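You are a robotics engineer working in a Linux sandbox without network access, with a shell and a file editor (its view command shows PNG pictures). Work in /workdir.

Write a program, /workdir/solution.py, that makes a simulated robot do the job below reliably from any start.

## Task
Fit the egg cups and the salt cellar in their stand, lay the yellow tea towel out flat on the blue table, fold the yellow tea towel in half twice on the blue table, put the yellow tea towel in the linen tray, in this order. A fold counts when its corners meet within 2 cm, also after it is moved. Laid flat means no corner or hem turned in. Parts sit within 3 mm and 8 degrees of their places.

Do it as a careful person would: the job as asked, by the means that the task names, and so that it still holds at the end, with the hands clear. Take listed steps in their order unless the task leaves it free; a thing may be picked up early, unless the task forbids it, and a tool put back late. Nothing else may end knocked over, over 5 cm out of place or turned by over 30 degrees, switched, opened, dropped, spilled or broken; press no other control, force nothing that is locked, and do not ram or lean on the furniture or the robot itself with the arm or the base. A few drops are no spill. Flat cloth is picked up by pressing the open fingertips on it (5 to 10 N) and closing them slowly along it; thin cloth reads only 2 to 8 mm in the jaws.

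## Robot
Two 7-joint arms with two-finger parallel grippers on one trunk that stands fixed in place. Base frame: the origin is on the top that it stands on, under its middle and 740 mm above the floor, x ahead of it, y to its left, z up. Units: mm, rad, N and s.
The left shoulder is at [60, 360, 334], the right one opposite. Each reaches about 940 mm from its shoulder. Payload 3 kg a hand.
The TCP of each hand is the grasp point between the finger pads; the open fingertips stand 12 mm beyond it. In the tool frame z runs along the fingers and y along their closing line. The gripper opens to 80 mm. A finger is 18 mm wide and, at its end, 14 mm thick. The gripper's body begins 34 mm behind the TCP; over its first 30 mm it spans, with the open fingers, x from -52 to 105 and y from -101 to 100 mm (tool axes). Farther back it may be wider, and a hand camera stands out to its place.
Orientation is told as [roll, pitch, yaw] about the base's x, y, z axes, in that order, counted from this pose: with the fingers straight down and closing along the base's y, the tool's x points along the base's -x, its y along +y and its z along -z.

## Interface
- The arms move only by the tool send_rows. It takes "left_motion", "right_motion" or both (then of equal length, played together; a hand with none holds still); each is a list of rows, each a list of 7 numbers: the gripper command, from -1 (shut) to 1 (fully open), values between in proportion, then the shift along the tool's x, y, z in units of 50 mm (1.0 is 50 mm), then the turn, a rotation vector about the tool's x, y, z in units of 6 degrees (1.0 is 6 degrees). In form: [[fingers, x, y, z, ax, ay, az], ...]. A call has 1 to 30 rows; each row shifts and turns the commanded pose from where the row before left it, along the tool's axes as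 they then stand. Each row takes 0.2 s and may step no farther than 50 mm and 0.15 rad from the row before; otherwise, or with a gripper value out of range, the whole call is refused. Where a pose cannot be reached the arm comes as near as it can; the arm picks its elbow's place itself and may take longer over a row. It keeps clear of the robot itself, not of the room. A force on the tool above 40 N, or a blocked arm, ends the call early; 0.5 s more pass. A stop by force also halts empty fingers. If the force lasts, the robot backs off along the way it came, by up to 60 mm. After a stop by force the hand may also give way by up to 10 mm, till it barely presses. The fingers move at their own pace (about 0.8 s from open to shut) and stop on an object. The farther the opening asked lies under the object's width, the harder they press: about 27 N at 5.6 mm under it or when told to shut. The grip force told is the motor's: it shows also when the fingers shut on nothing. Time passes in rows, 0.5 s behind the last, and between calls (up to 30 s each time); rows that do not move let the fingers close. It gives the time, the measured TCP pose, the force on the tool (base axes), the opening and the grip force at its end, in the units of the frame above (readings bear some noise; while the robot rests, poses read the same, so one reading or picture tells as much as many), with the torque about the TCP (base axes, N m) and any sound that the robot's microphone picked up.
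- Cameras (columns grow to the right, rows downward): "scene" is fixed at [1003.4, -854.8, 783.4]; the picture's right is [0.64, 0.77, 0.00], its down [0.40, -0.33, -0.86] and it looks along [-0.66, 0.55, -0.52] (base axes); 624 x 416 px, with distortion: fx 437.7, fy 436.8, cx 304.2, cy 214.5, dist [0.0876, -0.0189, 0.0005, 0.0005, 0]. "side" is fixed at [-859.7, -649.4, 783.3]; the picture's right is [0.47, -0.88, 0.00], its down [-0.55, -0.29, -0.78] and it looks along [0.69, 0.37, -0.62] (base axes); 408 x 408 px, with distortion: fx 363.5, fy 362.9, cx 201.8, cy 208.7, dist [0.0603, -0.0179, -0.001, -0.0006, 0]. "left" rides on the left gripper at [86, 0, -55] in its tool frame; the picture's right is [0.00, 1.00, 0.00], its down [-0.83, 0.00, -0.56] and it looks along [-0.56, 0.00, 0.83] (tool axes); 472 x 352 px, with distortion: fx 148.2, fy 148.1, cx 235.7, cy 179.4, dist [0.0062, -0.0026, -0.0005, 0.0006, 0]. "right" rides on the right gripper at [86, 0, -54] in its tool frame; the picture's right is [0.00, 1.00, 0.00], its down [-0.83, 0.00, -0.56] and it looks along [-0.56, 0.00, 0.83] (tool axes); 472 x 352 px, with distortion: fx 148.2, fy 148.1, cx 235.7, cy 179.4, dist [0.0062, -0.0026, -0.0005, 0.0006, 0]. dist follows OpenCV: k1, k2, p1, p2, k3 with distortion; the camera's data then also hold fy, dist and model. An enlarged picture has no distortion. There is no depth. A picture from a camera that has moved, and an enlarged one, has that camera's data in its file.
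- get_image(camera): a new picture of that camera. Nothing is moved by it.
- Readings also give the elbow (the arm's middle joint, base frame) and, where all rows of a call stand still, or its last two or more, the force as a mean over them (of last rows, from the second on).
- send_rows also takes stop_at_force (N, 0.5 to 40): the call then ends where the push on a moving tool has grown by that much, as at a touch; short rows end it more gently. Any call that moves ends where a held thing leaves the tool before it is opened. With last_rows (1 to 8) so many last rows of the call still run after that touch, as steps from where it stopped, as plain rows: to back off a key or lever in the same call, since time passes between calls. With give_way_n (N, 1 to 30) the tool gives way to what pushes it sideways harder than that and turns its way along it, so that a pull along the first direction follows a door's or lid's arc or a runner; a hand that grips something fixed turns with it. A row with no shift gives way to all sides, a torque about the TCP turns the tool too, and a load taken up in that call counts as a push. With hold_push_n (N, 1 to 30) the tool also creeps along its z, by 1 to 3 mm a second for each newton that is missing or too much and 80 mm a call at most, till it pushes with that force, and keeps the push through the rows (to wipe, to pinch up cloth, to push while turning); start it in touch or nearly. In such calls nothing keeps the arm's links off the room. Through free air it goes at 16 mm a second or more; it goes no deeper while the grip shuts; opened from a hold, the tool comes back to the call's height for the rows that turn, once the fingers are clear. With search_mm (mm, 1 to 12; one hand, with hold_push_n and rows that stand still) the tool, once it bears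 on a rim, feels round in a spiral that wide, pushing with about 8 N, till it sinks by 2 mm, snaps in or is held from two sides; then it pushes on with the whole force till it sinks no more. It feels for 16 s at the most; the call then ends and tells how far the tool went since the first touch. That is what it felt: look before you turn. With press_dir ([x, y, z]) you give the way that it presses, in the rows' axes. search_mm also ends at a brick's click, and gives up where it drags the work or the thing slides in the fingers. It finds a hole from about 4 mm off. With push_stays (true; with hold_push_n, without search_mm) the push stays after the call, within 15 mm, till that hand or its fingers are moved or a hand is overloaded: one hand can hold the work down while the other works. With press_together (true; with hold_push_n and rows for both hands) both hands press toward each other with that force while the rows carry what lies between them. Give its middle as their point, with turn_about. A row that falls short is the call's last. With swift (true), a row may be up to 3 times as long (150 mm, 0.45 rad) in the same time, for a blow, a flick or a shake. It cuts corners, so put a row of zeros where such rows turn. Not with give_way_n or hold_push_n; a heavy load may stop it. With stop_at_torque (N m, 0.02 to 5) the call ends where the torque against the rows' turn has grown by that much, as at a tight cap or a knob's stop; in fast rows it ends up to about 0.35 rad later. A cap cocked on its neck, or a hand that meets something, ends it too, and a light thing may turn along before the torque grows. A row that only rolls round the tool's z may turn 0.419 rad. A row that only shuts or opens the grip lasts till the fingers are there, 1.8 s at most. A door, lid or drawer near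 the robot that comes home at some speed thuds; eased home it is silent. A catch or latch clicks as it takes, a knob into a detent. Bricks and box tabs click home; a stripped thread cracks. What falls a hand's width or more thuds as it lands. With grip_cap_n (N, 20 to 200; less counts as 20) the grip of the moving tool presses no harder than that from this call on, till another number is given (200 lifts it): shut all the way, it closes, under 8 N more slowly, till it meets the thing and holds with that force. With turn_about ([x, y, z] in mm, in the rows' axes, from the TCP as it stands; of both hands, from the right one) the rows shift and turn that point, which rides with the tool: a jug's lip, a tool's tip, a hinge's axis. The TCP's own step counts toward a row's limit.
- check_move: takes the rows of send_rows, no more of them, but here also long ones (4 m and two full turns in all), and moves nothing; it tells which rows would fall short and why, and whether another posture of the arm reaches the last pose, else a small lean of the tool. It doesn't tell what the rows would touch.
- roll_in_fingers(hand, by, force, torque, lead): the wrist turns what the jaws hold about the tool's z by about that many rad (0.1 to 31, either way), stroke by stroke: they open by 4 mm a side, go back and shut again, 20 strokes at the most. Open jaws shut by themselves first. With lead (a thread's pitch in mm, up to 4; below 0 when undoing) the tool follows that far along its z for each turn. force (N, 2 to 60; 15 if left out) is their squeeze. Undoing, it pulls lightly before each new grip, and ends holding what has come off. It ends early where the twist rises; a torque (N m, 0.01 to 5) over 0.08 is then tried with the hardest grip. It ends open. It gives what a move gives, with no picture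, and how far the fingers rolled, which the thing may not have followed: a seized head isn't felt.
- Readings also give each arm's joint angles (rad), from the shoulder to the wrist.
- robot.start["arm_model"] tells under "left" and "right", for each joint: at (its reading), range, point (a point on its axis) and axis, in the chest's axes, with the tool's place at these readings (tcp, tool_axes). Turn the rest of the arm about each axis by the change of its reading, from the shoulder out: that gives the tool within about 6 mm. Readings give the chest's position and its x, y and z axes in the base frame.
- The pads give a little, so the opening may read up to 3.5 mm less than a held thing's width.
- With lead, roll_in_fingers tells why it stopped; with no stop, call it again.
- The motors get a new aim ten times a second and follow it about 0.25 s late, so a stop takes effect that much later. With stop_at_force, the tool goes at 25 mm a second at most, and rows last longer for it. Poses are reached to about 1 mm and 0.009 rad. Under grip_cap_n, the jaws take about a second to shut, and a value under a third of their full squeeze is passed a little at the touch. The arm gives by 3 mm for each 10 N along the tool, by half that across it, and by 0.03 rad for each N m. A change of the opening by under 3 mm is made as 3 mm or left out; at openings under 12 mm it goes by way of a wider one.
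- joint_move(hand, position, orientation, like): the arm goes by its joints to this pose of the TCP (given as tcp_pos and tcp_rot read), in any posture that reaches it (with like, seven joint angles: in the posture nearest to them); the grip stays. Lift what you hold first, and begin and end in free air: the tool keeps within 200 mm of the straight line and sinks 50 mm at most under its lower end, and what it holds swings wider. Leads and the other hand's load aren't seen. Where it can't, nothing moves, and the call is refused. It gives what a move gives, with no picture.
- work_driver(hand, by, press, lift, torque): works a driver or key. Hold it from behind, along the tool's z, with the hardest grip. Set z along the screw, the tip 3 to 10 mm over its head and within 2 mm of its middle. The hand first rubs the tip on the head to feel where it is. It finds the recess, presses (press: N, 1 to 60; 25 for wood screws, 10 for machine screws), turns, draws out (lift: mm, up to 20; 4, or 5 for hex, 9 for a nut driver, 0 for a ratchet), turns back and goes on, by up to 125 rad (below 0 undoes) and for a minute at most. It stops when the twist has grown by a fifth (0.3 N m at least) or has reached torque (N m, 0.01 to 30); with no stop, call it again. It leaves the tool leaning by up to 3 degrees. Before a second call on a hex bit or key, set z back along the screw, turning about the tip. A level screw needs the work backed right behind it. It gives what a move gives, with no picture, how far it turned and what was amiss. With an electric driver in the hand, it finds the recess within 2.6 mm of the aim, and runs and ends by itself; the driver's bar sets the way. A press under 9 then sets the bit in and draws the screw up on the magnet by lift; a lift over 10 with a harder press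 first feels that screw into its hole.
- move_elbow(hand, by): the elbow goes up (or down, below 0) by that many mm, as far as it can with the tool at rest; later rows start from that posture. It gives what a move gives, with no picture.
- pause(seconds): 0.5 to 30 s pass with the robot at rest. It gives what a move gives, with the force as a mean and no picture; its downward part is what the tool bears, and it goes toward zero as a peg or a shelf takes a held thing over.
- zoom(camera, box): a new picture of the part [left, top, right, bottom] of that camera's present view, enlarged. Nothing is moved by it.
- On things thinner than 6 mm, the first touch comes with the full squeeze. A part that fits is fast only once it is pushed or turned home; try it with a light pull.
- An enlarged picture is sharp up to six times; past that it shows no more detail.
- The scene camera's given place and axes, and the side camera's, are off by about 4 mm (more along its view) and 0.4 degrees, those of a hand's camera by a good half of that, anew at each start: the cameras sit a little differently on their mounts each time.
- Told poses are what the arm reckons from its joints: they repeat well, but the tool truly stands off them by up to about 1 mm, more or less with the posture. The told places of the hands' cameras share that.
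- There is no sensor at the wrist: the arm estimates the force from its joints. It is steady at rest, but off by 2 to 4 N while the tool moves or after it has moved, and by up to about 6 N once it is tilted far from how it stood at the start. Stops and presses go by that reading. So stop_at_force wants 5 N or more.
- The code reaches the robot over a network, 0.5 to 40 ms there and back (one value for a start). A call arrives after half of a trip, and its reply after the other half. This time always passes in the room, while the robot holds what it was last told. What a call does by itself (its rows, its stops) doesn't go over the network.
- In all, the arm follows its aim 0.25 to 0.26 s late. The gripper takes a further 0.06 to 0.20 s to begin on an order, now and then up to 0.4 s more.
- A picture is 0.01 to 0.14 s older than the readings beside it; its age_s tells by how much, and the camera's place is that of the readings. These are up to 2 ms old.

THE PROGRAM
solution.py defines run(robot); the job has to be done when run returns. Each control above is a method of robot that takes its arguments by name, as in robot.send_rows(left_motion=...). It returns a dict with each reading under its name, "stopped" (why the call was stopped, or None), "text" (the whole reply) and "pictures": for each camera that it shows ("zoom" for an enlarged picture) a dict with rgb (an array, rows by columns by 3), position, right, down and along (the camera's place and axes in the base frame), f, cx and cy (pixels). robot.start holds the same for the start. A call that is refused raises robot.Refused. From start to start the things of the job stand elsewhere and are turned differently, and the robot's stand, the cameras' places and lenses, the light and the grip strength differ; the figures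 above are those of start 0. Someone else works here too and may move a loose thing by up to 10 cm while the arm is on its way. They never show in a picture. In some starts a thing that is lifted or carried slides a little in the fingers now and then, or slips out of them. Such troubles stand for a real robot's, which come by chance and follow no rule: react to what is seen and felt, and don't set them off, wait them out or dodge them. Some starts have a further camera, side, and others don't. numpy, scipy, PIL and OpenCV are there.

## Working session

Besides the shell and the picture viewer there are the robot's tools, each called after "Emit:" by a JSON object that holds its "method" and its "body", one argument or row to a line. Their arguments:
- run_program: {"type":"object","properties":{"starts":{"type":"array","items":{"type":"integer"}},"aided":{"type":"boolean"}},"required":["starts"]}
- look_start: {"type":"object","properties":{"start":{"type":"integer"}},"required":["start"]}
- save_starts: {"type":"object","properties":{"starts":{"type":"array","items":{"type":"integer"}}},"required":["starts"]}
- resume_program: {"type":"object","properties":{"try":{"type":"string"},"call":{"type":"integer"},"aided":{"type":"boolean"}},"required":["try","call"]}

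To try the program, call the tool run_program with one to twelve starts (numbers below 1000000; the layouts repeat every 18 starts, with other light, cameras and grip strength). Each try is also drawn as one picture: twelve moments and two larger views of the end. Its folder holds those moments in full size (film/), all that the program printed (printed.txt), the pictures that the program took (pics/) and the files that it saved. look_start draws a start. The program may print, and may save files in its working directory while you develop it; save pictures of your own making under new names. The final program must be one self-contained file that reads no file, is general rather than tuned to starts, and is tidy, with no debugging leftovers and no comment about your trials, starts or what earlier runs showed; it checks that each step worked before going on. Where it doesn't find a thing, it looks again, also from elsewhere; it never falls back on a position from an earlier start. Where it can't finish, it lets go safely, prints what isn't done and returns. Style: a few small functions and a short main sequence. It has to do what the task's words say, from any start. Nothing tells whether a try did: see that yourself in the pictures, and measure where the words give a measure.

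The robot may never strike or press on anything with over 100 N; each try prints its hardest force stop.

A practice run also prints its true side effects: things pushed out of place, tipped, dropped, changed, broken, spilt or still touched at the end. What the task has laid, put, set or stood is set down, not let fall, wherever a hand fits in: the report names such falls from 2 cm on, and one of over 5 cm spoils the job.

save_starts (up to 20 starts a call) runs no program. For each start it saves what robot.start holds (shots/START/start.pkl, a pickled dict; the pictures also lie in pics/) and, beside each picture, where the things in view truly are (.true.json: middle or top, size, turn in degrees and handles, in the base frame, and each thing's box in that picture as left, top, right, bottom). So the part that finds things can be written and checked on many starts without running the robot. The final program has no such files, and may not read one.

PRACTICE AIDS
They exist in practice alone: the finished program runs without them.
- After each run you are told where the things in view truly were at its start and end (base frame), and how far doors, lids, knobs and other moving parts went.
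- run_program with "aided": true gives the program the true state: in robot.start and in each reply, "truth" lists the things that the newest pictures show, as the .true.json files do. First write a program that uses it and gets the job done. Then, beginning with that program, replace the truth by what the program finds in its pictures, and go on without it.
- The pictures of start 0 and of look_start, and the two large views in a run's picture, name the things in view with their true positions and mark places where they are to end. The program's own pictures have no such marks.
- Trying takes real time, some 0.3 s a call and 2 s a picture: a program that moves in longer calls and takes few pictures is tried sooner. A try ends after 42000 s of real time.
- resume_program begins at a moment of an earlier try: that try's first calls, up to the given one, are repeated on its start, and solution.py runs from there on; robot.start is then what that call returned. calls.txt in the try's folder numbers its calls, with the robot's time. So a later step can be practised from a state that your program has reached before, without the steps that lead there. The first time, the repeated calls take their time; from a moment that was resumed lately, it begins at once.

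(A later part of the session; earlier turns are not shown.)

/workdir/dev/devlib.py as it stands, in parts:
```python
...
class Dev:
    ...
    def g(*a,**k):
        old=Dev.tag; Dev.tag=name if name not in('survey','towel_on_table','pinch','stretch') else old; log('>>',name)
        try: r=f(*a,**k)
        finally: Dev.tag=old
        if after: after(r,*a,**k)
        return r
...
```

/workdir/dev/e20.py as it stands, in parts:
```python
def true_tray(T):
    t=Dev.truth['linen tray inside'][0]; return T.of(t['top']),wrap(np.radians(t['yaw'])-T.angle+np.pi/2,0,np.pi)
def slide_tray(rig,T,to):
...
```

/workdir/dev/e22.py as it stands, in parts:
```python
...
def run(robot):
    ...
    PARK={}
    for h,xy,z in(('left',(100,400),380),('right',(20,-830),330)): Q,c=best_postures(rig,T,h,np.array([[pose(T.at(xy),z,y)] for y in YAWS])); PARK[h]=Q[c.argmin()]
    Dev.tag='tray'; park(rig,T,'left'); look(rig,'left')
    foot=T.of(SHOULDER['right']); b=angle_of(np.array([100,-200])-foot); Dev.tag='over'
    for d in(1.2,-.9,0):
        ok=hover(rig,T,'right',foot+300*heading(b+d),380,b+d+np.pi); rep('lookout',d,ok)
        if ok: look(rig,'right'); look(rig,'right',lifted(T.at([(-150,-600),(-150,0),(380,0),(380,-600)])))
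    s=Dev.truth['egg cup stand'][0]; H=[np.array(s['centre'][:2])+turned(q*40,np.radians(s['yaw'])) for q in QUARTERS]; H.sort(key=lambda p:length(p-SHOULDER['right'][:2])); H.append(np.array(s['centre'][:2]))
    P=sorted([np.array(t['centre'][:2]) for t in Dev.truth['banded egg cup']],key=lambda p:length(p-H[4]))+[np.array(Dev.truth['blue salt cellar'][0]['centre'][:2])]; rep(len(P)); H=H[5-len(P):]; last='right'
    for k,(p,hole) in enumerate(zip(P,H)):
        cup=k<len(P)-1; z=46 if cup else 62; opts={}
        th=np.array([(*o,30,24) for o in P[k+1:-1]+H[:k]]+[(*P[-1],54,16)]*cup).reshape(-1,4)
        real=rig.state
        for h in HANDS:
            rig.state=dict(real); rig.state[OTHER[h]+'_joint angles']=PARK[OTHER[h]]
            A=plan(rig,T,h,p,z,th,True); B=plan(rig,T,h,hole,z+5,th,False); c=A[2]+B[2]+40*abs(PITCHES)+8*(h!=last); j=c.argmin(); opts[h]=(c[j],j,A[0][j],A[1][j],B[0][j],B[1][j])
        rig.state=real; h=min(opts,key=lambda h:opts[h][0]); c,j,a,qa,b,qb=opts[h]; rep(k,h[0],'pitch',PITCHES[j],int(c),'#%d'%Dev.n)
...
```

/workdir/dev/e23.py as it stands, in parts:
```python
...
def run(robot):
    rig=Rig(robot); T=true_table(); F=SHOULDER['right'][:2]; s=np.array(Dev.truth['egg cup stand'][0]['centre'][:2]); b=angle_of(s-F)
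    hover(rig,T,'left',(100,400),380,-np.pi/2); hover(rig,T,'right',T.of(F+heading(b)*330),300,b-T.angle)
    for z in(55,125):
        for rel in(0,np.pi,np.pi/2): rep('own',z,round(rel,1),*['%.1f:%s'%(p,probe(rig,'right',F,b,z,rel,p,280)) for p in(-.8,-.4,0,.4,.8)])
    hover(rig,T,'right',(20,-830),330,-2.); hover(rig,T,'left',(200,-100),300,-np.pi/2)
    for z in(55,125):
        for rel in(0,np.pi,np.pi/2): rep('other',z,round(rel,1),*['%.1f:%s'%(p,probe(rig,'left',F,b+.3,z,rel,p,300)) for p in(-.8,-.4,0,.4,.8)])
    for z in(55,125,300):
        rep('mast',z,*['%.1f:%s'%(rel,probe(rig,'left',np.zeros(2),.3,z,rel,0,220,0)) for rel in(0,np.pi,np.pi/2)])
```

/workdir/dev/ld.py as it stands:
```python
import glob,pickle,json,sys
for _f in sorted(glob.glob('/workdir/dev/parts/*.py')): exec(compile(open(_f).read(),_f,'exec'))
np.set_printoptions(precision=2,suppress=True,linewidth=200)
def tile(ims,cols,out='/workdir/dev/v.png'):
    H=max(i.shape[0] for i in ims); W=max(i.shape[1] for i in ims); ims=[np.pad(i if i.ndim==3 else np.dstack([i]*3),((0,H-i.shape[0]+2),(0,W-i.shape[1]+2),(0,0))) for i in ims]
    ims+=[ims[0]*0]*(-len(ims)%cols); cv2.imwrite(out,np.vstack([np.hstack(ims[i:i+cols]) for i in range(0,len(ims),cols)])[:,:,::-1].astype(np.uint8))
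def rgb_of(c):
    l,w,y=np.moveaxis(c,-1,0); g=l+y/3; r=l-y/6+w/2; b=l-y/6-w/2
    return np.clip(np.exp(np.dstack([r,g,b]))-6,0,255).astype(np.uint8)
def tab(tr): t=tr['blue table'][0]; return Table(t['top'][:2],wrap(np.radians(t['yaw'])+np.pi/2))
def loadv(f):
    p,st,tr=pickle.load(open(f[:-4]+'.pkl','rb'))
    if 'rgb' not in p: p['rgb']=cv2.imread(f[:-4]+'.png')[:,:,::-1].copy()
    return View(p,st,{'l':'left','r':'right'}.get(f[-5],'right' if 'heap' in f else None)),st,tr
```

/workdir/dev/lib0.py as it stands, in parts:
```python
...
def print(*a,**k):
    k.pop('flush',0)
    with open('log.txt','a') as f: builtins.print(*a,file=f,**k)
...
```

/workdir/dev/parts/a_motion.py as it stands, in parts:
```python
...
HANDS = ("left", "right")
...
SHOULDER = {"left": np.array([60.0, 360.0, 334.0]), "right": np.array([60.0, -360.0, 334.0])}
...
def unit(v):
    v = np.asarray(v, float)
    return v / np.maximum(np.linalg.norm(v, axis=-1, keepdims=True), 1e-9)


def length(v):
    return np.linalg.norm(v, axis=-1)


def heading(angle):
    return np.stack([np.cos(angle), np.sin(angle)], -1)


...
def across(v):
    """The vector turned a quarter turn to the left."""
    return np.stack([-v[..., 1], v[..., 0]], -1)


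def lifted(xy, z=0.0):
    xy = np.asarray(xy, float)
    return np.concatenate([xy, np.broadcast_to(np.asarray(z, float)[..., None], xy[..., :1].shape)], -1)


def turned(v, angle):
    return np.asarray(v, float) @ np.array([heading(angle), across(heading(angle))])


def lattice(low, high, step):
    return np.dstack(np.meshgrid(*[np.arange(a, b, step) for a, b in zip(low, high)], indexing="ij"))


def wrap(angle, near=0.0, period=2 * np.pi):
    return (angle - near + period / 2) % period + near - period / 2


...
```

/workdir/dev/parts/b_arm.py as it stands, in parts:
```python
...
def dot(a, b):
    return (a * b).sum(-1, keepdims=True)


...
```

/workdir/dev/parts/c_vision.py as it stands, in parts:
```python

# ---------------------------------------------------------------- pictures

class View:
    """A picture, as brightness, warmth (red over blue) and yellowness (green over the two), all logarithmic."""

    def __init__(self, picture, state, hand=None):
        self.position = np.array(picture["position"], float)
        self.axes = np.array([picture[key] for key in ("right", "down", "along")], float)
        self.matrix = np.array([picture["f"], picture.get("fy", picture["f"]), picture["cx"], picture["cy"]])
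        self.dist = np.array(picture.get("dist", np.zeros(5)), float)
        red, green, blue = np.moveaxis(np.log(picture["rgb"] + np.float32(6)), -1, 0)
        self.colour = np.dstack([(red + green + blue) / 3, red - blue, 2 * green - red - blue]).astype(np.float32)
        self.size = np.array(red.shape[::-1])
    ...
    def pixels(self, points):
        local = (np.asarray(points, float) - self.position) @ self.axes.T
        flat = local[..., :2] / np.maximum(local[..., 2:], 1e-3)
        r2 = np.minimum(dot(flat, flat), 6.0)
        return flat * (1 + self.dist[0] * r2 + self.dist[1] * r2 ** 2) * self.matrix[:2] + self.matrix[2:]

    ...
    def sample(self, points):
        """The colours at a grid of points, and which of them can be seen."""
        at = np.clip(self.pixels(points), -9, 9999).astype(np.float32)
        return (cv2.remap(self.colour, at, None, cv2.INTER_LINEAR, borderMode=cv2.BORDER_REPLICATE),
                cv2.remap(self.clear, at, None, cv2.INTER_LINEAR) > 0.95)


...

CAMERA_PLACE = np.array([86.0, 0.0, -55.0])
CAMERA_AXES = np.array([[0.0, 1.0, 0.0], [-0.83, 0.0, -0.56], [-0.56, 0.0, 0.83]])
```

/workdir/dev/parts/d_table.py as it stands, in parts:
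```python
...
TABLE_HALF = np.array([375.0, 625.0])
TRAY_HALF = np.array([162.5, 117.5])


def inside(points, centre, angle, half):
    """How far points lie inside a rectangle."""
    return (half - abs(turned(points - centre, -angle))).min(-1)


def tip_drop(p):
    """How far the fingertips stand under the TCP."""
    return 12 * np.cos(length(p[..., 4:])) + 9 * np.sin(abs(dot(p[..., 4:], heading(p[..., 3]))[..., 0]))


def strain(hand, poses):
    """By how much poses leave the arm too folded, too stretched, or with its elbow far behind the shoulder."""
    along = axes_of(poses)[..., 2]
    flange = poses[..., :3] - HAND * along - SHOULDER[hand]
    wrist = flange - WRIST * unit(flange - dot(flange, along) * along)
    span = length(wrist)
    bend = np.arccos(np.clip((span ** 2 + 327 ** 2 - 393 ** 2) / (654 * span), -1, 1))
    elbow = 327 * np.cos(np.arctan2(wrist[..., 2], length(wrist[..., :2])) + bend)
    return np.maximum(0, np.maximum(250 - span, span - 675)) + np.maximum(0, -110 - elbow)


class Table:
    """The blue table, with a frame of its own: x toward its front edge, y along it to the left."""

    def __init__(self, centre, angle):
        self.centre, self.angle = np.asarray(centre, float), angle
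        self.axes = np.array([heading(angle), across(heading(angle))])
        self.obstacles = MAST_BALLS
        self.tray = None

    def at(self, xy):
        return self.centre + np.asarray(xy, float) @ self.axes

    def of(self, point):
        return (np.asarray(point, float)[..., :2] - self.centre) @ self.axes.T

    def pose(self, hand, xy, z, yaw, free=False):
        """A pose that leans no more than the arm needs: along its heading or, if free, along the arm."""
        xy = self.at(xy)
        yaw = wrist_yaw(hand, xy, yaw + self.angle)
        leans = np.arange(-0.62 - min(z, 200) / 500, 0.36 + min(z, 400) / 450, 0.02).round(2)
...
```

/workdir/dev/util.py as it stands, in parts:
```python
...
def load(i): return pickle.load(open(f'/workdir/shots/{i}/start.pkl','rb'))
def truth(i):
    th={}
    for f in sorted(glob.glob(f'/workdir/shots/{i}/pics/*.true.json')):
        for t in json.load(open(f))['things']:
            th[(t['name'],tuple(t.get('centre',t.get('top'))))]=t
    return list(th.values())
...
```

```bash
cd /workdir/dev; cat > t7.py <<'E'
exec(open('ld.py').read())
R='../runs/026_start13/'; ims=[]
def rect(f,c,z,half,step):
    v,st,tr=loadv(R+f); g=lattice(c-half,c+half,step); col,seen=v.sample(lifted(g,z)); im=rgb_of(col).copy()
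    for k in range(-int(half//10)*10,int(half),10):
        i=int((k+half)/step); im[i,:8]=255; im[:8,i]=255
    return im
def side(f,c,z0,half,step):
    v,st,tr=loadv(R+f); h='right'; c=np.array(st['right_tcp_pos'][:2]) if c is None else c; d=across(unit(c-v.position[:2])); g=lattice((-z0-80,-half),(-z0+20,half),step)
    col,seen=v.sample(lifted(c+g[...,1:]*d,-g[...,0])); im=rgb_of(col).copy(); im[::int(10/step),:8]=255; im[:8,::int(10/step)]=255; return im
ims.append(rect('s09_place_r.png',np.array([510.,-509]),16,100,.5))
v,st,tr=loadv(R+'s12_place_r.png'); p=np.array(st['right_tcp_pos']); ims.append(rect('s12_place_r.png',p[:2],p[2]-46,40,.2))
v,st,tr=loadv(R+'s21_place_r.png'); p=np.array(st['right_tcp_pos']); ims.append(rect('s21_place_r.png',p[:2],p[2]-62,40,.2))
v,st,tr=loadv(R+'s11_pick_r.png'); p=np.array(st['right_tcp_pos']); ims.append(rect('s11_pick_r.png',p[:2],52,40,.2))
for f in('s03','s05','s07'): ims.append(cv2.resize(cv2.imread(R+f+'_over_r.png')[:,:,::-1],None,fx=400/624,fy=400/624,interpolation=cv2.INTER_AREA))
R='../runs/026_start2/'; v,st,tr=loadv(R+'s09_place_r.png'); ims.append(cv2.resize(cv2.imread(R+'s09_place_r.png')[:,:,::-1],None,fx=400/624,fy=400/624,interpolation=cv2.INTER_AREA)); print(v.size)
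tile(ims,4)
E
python3 t7.py
```

```text
[472 351]
```

View /workdir/dev/v.png

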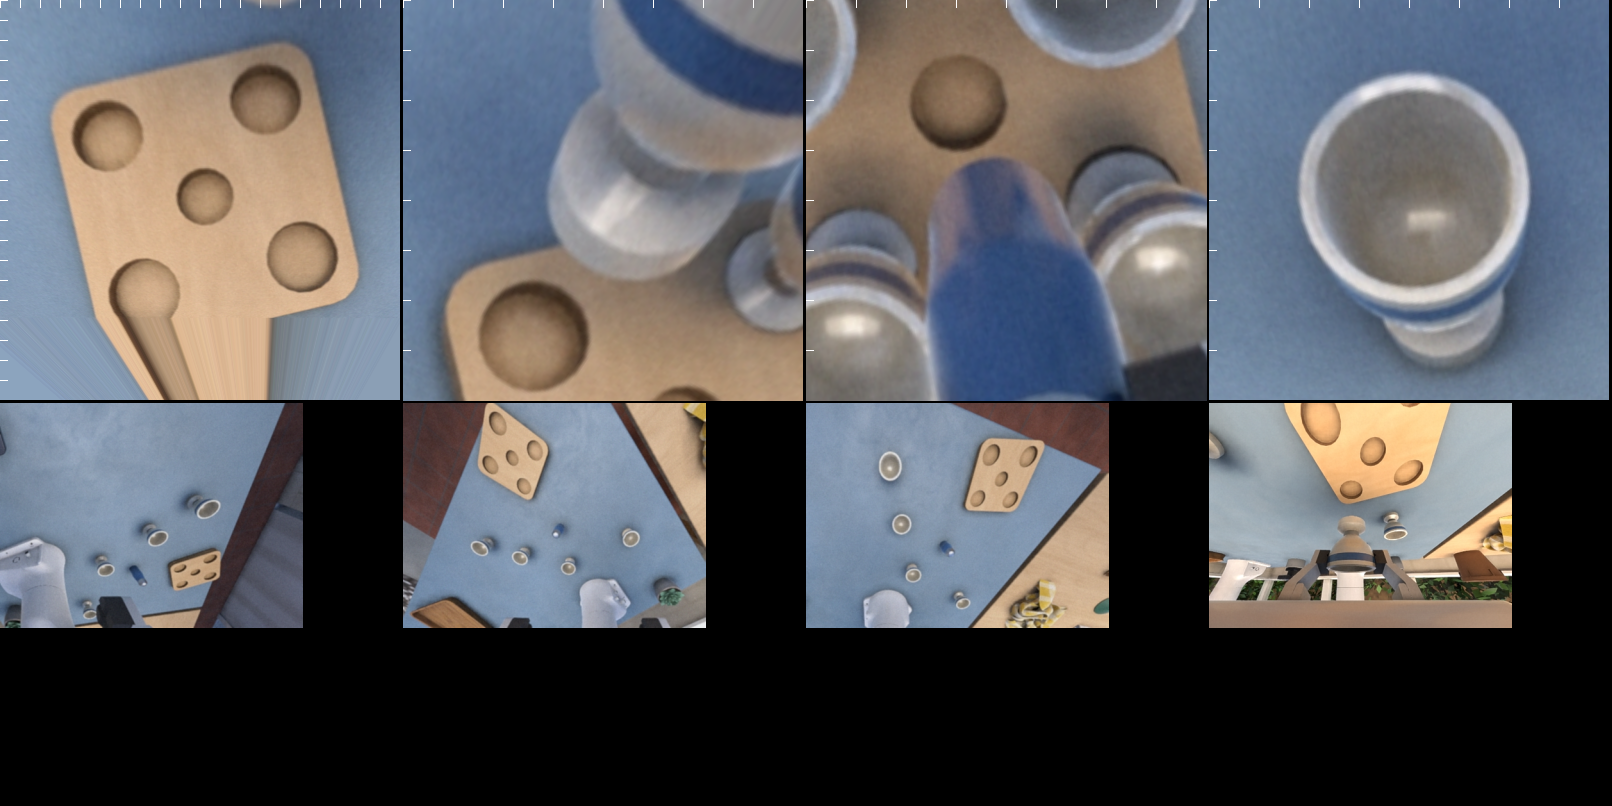

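```bash
cd /workdir/dev; python3 - <<'E'
s=open('parts/c_vision.py').read()
s=s.replace('''        at = np.clip(self.pixels(points), -9, 9999).astype(np.float32)
        return (cv2.remap(self.colour, at, None, cv2.INTER_LINEAR, borderMode=cv2.BORDER_REPLICATE),
                cv2.remap(self.clear, at, None, cv2.INTER_LINEAR) > 0.95)
''','''        at = np.clip(self.pixels(points), -9, 9999).astype(np.float32).reshape(len(points), -1, 2)
        colour = cv2.remap(self.colour, at, None, cv2.INTER_LINEAR, borderMode=cv2.BORDER_REPLICATE)
        seen = cv2.remap(self.clear, at, None, cv2.INTER_LINEAR) > 0.95
        return colour.reshape(points.shape), seen.reshape(points.shape[:-1])
''')
i=s.index('CAMERA_PLACE = ')
consts=s[i:]; s=s[:i].rstrip()+'\n'
s=s.replace('class View:',consts+'\n\nclass View:')
s+='''

def inside(points, centre, angle, half):
    """How far points lie inside a rectangle."""
    return (half - abs(turned(points - centre, -angle))).min(-1)


class Box:
    """A rectangular thing: its half sides, the heights of its rim, and whether it is warmer than what is round it."""

    def __init__(self, half, heights, warm):
        self.half, self.heights, self.sign = np.array(half), heights, 1.0 if warm else -1.0
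        self.step = self.half.min() / 16
        self.normals = np.repeat([(1.0, 0.0), (0.0, 1.0), (-1.0, 0.0), (0.0, -1.0)], 30, axis=0)
        self.outline = (self.normals + across(self.normals) * np.tile(np.linspace(-0.85, 0.85, 30), 4)[:, None]) * self.half

    def edges(self, views, centre, angle, width):
        """How plainly its edges show at that place, and what share of them is in view."""
        points, normals = centre + turned(self.outline, angle), turned(self.normals, angle)
        probes = points[:, None] + normals[:, None] * width * np.array([-1.5, -1, -0.5, 0.5, 1, 1.5])[:, None]
        total, counts = 0.0, 0
        for view in views:
            facing = dot(view.position[:2] - points, normals) > 0
            colour, seen = view.sample(lifted(probes, np.where(facing, *self.heights)))
            total += (seen.all(1) * np.tanh(self.sign * (colour[:, :3, 1] - colour[:, 3:, 1]).mean(1) / 0.6)).sum()
            counts += seen.all(1)
        return total / max(counts.sum(), 40), (counts > 0).mean()

    def fit(self, views, centre, angle):
        """Its middle and its turn, from a near guess, and how plainly it shows there."""
        size = self.half.mean()
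        place = np.r_[centre, angle * size]
        for width in self.step * np.array([1.2, 0.35]):
            place = optimize.minimize(
                lambda v: -self.edges(views, v[:2], v[2] / size, width)[0], place, method="Nelder-Mead",
                options={"initial_simplex": place + np.eye(4, 3) * width, "xatol": width / 20, "fatol": 1e-3}).x
        plain, share = self.edges(views, place[:2], place[2] / size, self.step)
        return place[:2], place[2] / size, plain * min(1.0, share / 0.5)

    def find(self, views, allowed):
        """Like fit, without a guess. allowed tells at which points, and with which turn, its middle may be."""
        grid = lattice((-800, -1100), (1300, 1100), self.step)
        samples = [view.sample(lifted(grid, self.heights[1])) for view in views]
        warmth = sum(seen * np.clip((colour[..., 1] - 0.15) / 0.2, -1, 1) for colour, seen in samples)
        warmth = (self.sign * warmth / np.sqrt(np.maximum(sum(seen for _, seen in samples), 1))).astype(np.float32)
        reach = (int(length(self.half) / self.step) + 5) * self.step
        patch = lattice((-reach, -reach), (reach + 1, reach + 1), self.step)
        found = []
        for angle in np.radians(np.arange(-90, 90 if np.ptp(self.half) else 0, 4.0)):
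            depth = inside(patch, 0.0, angle, self.half) / self.step
            kernel = np.select([depth > 3, depth > -3], [0.25, np.clip(2 * depth, -1, 1)]).astype(np.float32)
            score = np.where(allowed(grid, angle), cv2.filter2D(warmth, -1, kernel, borderType=cv2.BORDER_CONSTANT), -np.inf)
            found.append((score.max(), *grid.reshape(-1, 2)[score.argmax()], angle))
        _, x, y, angle = max(found)
        return self.fit(views, (x, y), angle)
'''
open('parts/c_vision.py','w').write(s)
s=open('parts/d_table.py').read()
s=s.replace(s[s.index('def inside('):s.index('def tip_drop')],'').replace("TRAY_HALF = np.array([162.5, 117.5])\n",'''TRAY_HALF = np.array([162.5, 117.5])
TABLE = Box(TABLE_HALF, (-25.0, 0.0), False)
TRAY = Box(TRAY_HALF, (12.0, 30.0), True)
STAND = Box((66.0, 66.0), (0.0, 16.0), True)
''')
open('parts/d_table.py','w').write(s)
E
cat > t2.py <<'E'
exec(open('ld.py').read()); import util,time
def on_table(grid,angle): return np.min([inside(SHOULDER[h][:2],grid,angle,TABLE_HALF) for h in HANDS],axis=0)>20
for i in range(18):
    d={}
    for t in util.truth(i): d.setdefault(t['name'],[]).append(t)
    T=tab(d); st=util.load(i); out=[]
    for use in(('scene','left','right','side'),('scene','left','right')):
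        t=time.time(); views=[View(p,st,c if c in HANDS else None) for c,p in st['pictures'].items() if c in use]
        c,a,f=TABLE.find(views,on_table); out.append('%s %.1f q%.2f'%(T.of(c).round(),np.degrees(a-T.angle),f))
    t1=time.time(); c,a,f=TRAY.find(views,lambda g,a: inside(g,T.centre,T.angle,TABLE_HALF)>100); tr=d['linen tray inside'][0]; out.append('tray %s %.1f q%.2f'%((c-tr['top'][:2]).round(),wrap(np.degrees(a)-tr['yaw']-90,0,180),f)); t2=time.time(); tc=c,a
    c,a,f=STAND.find(views,lambda g,a: (inside(g,T.centre,T.angle,TABLE_HALF)>50)&(inside(g,*tc,TRAY_HALF)<-50)); tr=d['egg cup stand'][0]; out.append('stand %s %.1f q%.2f'%((c-tr['centre'][:2]).round(),wrap(np.degrees(a)-tr['yaw'],0,90),f))
    print(i,*out,'%.1f %.1f %.1fs'%(t1-t,t2-t1,time.time()-t2),sep=' | ')
E
python3 t2.py
```

```text
0 | [3. 5.] -0.3 q0.65 | [3. 2.] -0.1 q0.69 | tray [ 1. -4.] -0.2 q0.81 | stand [-1.  0.] 0.8 q0.54 | 0.1 0.4 0.9s
1 | [ 1. -0.] -0.5 q0.64 | [1. 1.] -0.2 q0.66 | tray [5. 3.] -3.7 q0.66 | stand [13.  1.] -0.3 q0.49 | 0.2 0.4 0.9s
2 | [ 1. -6.] 0.2 q0.64 | [ 0. -7.] 0.2 q0.72 | tray [-5. -6.] -0.1 q0.79 | stand [-2.  2.] -0.1 q0.49 | 0.1 0.4 0.9s
3 | [ 5. -7.] -0.1 q0.67 | [ 7. -8.] -0.1 q0.69 | tray [ -7. -11.] -0.4 q0.76 | stand [-2. -4.] -0.1 q0.67 | 0.1 0.4 0.9s
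4 | [6. 0.] -0.5 q0.70 | [7. 0.] -0.2 q0.74 | tray [ 3. -1.] -0.4 q0.76 | stand [1. 1.] -0.5 q0.54 | 0.1 0.4 0.9s
5 | [4. 5.] -0.1 q0.59 | [ 7. 16.] -0.3 q0.55 | tray [0. 2.] -0.6 q0.58 | stand [ 3. -4.] -0.6 q0.61 | 0.2 0.4 0.9s
6 | [ 0. -4.] 0.2 q0.62 | [-2. -2.] -0.0 q0.59 | tray [-8. -6.] 0.4 q0.70 | stand [-2.  0.] 0.2 q0.50 | 0.1 0.4 0.9s
7 | [0. 8.] -0.0 q0.61 | [ 2. 11.] 0.1 q0.59 | tray [-3.  5.] -1.3 q0.59 | stand [-2. 19.] -0.0 q0.39 | 0.1 0.4 0.9s
8 | [ 3. -5.] -0.0 q0.70 | [ 3. -8.] 0.0 q0.71 | tray [  2. -13.] 0.0 q0.69 | stand [-2. -3.] 0.0 q0.54 | 0.1 0.4 0.9s
9 | [3. 1.] 0.7 q0.50 | [2. 5.] 0.8 q0.38 | tray [-5.  3.] -0.7 q0.62 | stand [-4.  1.] 1.1 q0.68 | 0.1 0.4 0.9s
10 | [4. 1.] 0.0 q0.68 | [3. 3.] -0.1 q0.67 | tray [7. 0.] -0.8 q0.66 | stand [ 9. -5.] -2.1 q0.44 | 0.1 0.4 0.9s
11 | [ 6. -6.] 0.3 q0.70 | [ 5. -2.] 0.4 q0.73 | tray [ 1. -2.] 0.9 q0.89 | stand [4. 4.] 1.1 q0.53 | 0.1 0.4 0.9s
12 | [2. 1.] 0.2 q0.67 | [4. 2.] 0.1 q0.66 | tray [ 7. -6.] 0.1 q0.81 | stand [17. -6.] -1.3 q0.39 | 0.1 0.5 0.9s
13 | [ -0. -11.] 0.0 q0.66 | [  3. -13.] -0.1 q0.67 | tray [-2. -7.] 0.6 q0.81 | stand [-7. -8.] 0.4 q0.48 | 0.2 0.4 0.9s
14 | [ 3. -3.] -0.1 q0.75 | [ 2. -5.] -0.3 q0.72 | tray [-5. -9.] -1.3 q0.78 | stand [ 4. -1.] -0.7 q0.55 | 0.1 0.5 0.9s
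15 | [ 4. -1.] -0.2 q0.61 | [3. 0.] -0.5 q0.58 | tray [-4. -5.] 0.8 q0.76 | stand [ 1. -1.] 0.3 q0.64 | 0.1 0.4 1.0s
16 | [ 1. -3.] -0.0 q0.76 | [ 3. -5.] -0.2 q0.75 | tray [-3.  2.] -0.0 q0.81 | stand [-6. -3.] 0.9 q0.53 | 0.1 0.5 0.9s
17 | [1. 2.] -0.3 q0.61 | [1. 3.] -0.3 q0.59 | tray [-14.  12.] 0.6 q0.69 | stand [-1. -1.] -0.4 q0.42 | 0.2 0.5 0.9s
```

```bash
cd /workdir/dev; cat > parts/e2_parts.py <<'E'


# ---------------------------------------------------------------- seeing the cups and the salt cellar

def probe(view, grid, floor, offsets):
    """The colours at points set off from a grid: away from the camera, to its left and up. Also, where all are seen."""
    away = unit(grid - view.position[:2])[..., None, :]
    offsets = np.asarray(offsets, float)
    points = grid[..., None, :] + away * offsets[:, :1] + across(away) * offsets[:, 1:2]
    colour, seen = view.sample(lifted(points, floor + offsets[:, 2]))
    return colour, seen.all(-1)


def ring(radius, z, angles):
    return lifted(radius * heading(np.asarray(angles, float)), z)


def cup_score(view, grid, floor):
    """How much each point looks like the foot of an egg cup: a white rim, darker within, on blue or wood."""
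    angles = np.arange(12) * np.pi / 6
    colour, seen = probe(view, grid, floor, np.vstack([ring(r, 52, angles) for r in (17.5, 21.5, 26)]))
    inner, rim, outer = np.split(colour, 3, axis=-2)
    paler = np.minimum(rim[..., 0] - inner[..., 0], length((rim - outer)[..., :2]))
    return np.tanh(paler / 0.2).mean(-1) * (abs(rim[..., 1:].mean(-2)).max(-1) < 0.3), seen


def salt_score(view, grid, floor):
    """How much each point looks like the foot of the salt cellar: a deep blue barrel under a metal cap."""
    barrel = [(-13, 0, 18), (-14, 0, 28), (-14, 0, 36), (-10, 9, 30), (-10, -9, 30), (-10, 8, 16), (-10, -8, 16)]
    beside = [(u, v, z) for v in (-19, 19) for u, z in ((-3, 14), (0, 24), (0, 34))]
    others = [(-19, 0, 0), (-16, 9, 0), (-16, -9, 0), (-3, 0, 69), (-8, 5, 63), (-8, -5, 63)]
    colour, seen = probe(view, grid, floor, barrel + beside + others)
    warmth = colour[..., 1]
    around = warmth[..., 7:].reshape(*seen.shape, 4, 3).mean(-1)
    return np.tanh((around - warmth[..., :7].mean(-1, keepdims=True)) / 0.3).min(-1), seen


def peaks(score, views, grid, floor, least):
    """The points of a grid at which a score, taken over the views, has its peaks; the highest first."""
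    scores, seen = np.moveaxis([score(view, grid, floor) for view in views], 1, 0)
    scores = (ndimage.maximum_filter(scores, (1, 2, 2)) if len(views) > 1 else scores) * seen
    total = scores.sum(0) / (seen.sum(0) + 0.2 * (len(views) > 1) + 1e-6)
    found = []
    while total.max() > least:
        found.append((grid.reshape(-1, 2)[total.argmax()],total.max()))
        total[length(grid - found[-1][0]) < 40] = 0
    return found
E
cat > t8.py <<'E'
exec(open('ld.py').read()); import util,time
S=lambda a: str(np.round(np.asarray(a,float)).astype(int).tolist()).replace(' ','')
for s in(0,2,3,12,13,14):
    d={}
    for t in util.truth(s): d.setdefault(t['name'],[]).append(t)
    T=tab(d); F=sorted(glob.glob('../runs/026_start%d/s*_over_r.png'%s)); g=T.at(lattice((-200,-620),(370,50),2.))
    for f in F:
        v=loadv(f)[0]; t0=time.time(); out=[]
        for sc,n in((cup_score,'banded egg cup'),(salt_score,'blue salt cellar')):
            P=np.array([t['centre'][:2] for t in d[n]]); out.append(' '.join('%s%d(%d)'%('' if length(P-p).min()<15 else 'X'+S(T.of(p)),q*100,length(P-p).min()) for p,q in peaks(sc,[v],g,0,.15)[:6]))
        print(s,f[-14:-11],*out,sep=' | ')
print(time.time()-t0)
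E
python3 t8.py
```

```text
0 | s02 | 75(2) 74(1) 71(1) 64(2) X[96,-294]38(44) X[-44,-362]33(42) | 87(2)
0 | s03 | 92(2) 90(1) 88(1) 87(1) X[100,-296]53(42) X[38,-412]45(42) | 92(0) X[-30,-350]25(364) X[100,-280]19(228) X[52,-408]17(363)
0 | s04 | 79(1) 73(3) 66(4) 57(4) X[238,-106]34(197) X[114,-370]32(44) | 88(3)
0 | s05 | 95(3) 91(2) 90(3) 86(1) X[54,-196]48(44) X[114,-372]39(43) | 90(3) X[286,-342]16(261) X[368,-380]15(325)
0 | s06 | 94(0) 87(1) 82(1) 81(1) X[212,-98]33(192) X[278,-268]29(141) | 84(3) X[358,-380]76(320) X[350,-336]63(277) X[346,-296]19(240) X[256,-360]19(273)
0 | s07 | 98(1) 94(1) 91(1) 86(1) X[212,-100]37(190) X[-184,-568]33(286) | 90(3) X[358,-378]82(319) X[352,-338]69(280) X[254,-362]27(275) X[346,-298]23(242) X[110,-276]19(219)
2 | s02 | 68(8) 62(5) 56(8) X[214,-274]34(34) X[136,-228]33(69) X[248,-528]32(163) | X[332,-420]74(381) X[330,-348]59(372) X[264,-360]45(306)
2 | s03 | 95(8) 94(7) 87(5) X[-22,-228]44(46) X[140,-234]38(62) X[266,-176]38(69) | X[334,-424]87(383) X[328,-348]58(370) X[264,-360]40(306) X[328,-220]36(391)
2 | s04 | 80(2) 72(3) 71(2) 60(3) X[288,-244]40(41) X[154,-316]34(42) | 83(3) X[288,-220]15(353)
2 | s05 | 94(3) 86(2) 85(3) 83(2) X[288,-244]49(41) X[152,-314]32(42) | 90(3) X[346,-222]19(407) X[290,-220]18(355)
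2 | s06 | 83(1) 78(2) 70(4) 65(4) X[-22,-320]38(48) X[116,-388]32(44) | 82(3) X[290,-418]24(339)
2 | s07 | 91(3) 88(4) 88(2) 84(1) X[114,-388]41(44) X[-18,-310]39(37) | 88(4) X[288,-418]24(337) X[246,-380]18(289) X[298,-216]16(364)
3 | s02 | 75(8) 62(6) 47(7) X[14,-384]39(52) X[204,-112]39(110) X[-134,-260]38(48) | X[246,-72]91(21) X[42,-478]16(475) X[26,-366]15(388) X[-144,-232]15(441)
3 | s03 | 91(8) 90(6) 83(7) X[16,-384]46(50) X[-118,-266]45(47) X[38,-498]41(47) | 91(9) X[46,-476]23(471) X[24,-370]21(393) X[-110,-212]21(402) X[-144,-234]18(442)
3 | s04 | 91(3) 59(3) X[272,-78]35(85) X[358,-572]28(298) X[98,-336]28(44) X[-64,-226]27(44) | 88(7) X[270,-366]15(309)
3 | s05 | 98(3) 79(3) X[274,-78]38(85) X[356,-576]33(298) X[100,-336]32(46) X[-66,-202]32(44) | 89(8) X[368,-598]16(551)
3 | s06 | 90(2) 87(6) 76(3) 65(6) X[242,-78]33(101) X[264,-174]28(44) | 84(5) X[360,-154]71(138) X[344,-412]55(364) X[342,-372]23(325) X[356,-114]15(110)
3 | s07 | 97(2) 97(5) 95(3) 94(5) X[246,-76]35(100) X[72,-424]33(46) | 86(5) X[360,-156]74(139) X[344,-410]67(362) X[340,-368]20(321)
12 | s02 | 46(1) 40(2) X[192,-284]38(41) 36(2) X[118,-294]36(43) X[88,-430]33(44) | 83(3) X[198,-388]20(136)
12 | s03 | 86(1) 81(2) 81(2) X[88,-422]50(39) X[192,-284]41(41) X[124,-294]40(39) | 89(7) X[200,-388]26(135) X[94,-408]19(199)
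12 | s04 | 59(2) 47(1) 43(1) X[242,-262]40(88) X[342,-596]34(292) X[196,-270]31(42) | 83(3) X[368,-346]28(173)
12 | s05 | 88(2) 77(1) 72(1) X[240,-260]42(86) X[336,-600]38(291) X[196,-270]36(42) | 89(3) X[368,-350]26(175)
12 | s06 | 76(1) 74(2) 68(1) 64(2) X[196,-254]32(44) X[28,-578]27(186) | 78(4) X[360,-360]65(174) X[358,-320]39(151) X[366,-400]25(205)
12 | s07 | 94(1) 93(2) 92(2) 92(2) X[212,-242]32(64) X[40,-352]29(41) | 86(5) X[362,-366]71(179) X[358,-326]50(154) X[368,-406]26(211)
13 | s02 | 62(4) 45(5) X[118,-182]36(48) X[202,-124]32(61) X[336,-322]32(182) X[270,-286]31(127) | X[114,-208]21(151) X[212,-158]20(220)
13 | s03 | 92(4) 87(5) X[124,-182]44(44) X[202,-130]39(58) X[334,-226]34(105) X[336,-484]31(324) | X[116,-210]27(149) X[214,-154]25(224) X[-12,-280]24(155)
13 | s04 | 57(4) 52(4) 44(5) 44(5) X[236,-198]41(41) X[116,-370]32(119) | 78(7) X[228,-160]19(225)
13 | s05 | 89(3) 81(5) 81(5) 79(5) X[236,-196]44(39) X[146,-256]36(40) | 88(9) X[226,-164]24(221) X[122,-218]16(141) X[6,-310]15(125)
13 | s06 | 73(2) 69(4) 41(4) X[122,-336]38(106) X[-24,-448]29(46) 28(4) | 84(6) X[364,-374]66(242) X[362,-414]26(246)
13 | s07 | 92(2) 84(4) 82(4) 64(5) X[120,-338]40(105) X[-26,-452]35(41) | 88(6) X[364,-376]70(242) X[362,-416]32(246) X[-60,-466]24(211) X[276,-392]17(157) X[214,-138]16(239)
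14 | s02 | 38(2) X[204,-302]35(129) 31(3) X[124,-484]28(142) X[34,-378]27(42) 27(5) | X[226,-292]36(25)
14 | s03 | 79(2) 73(5) 73(3) 63(3) X[62,-278]42(45) X[210,-310]38(138) | X[324,-66]15(229)
14 | s04 | 68(2) 54(3) 36(3) X[262,-268]35(137) X[346,-588]28(363) X[286,-128]27(42) | 80(2)
14 | s05 | 86(2) 77(2) 67(3) 56(4) X[134,-238]35(45) X[262,-268]34(137) | 86(4)
14 | s06 | 69(1) 66(1) 64(2) 55(2) X[242,-266]30(123) X[-138,-574]25(302) | 83(0)
14 | s07 | 95(1) 92(1) 91(2) 76(2) X[242,-266]34(123) X[70,-310]29(42) | 86(2)
0.687157154083252
```

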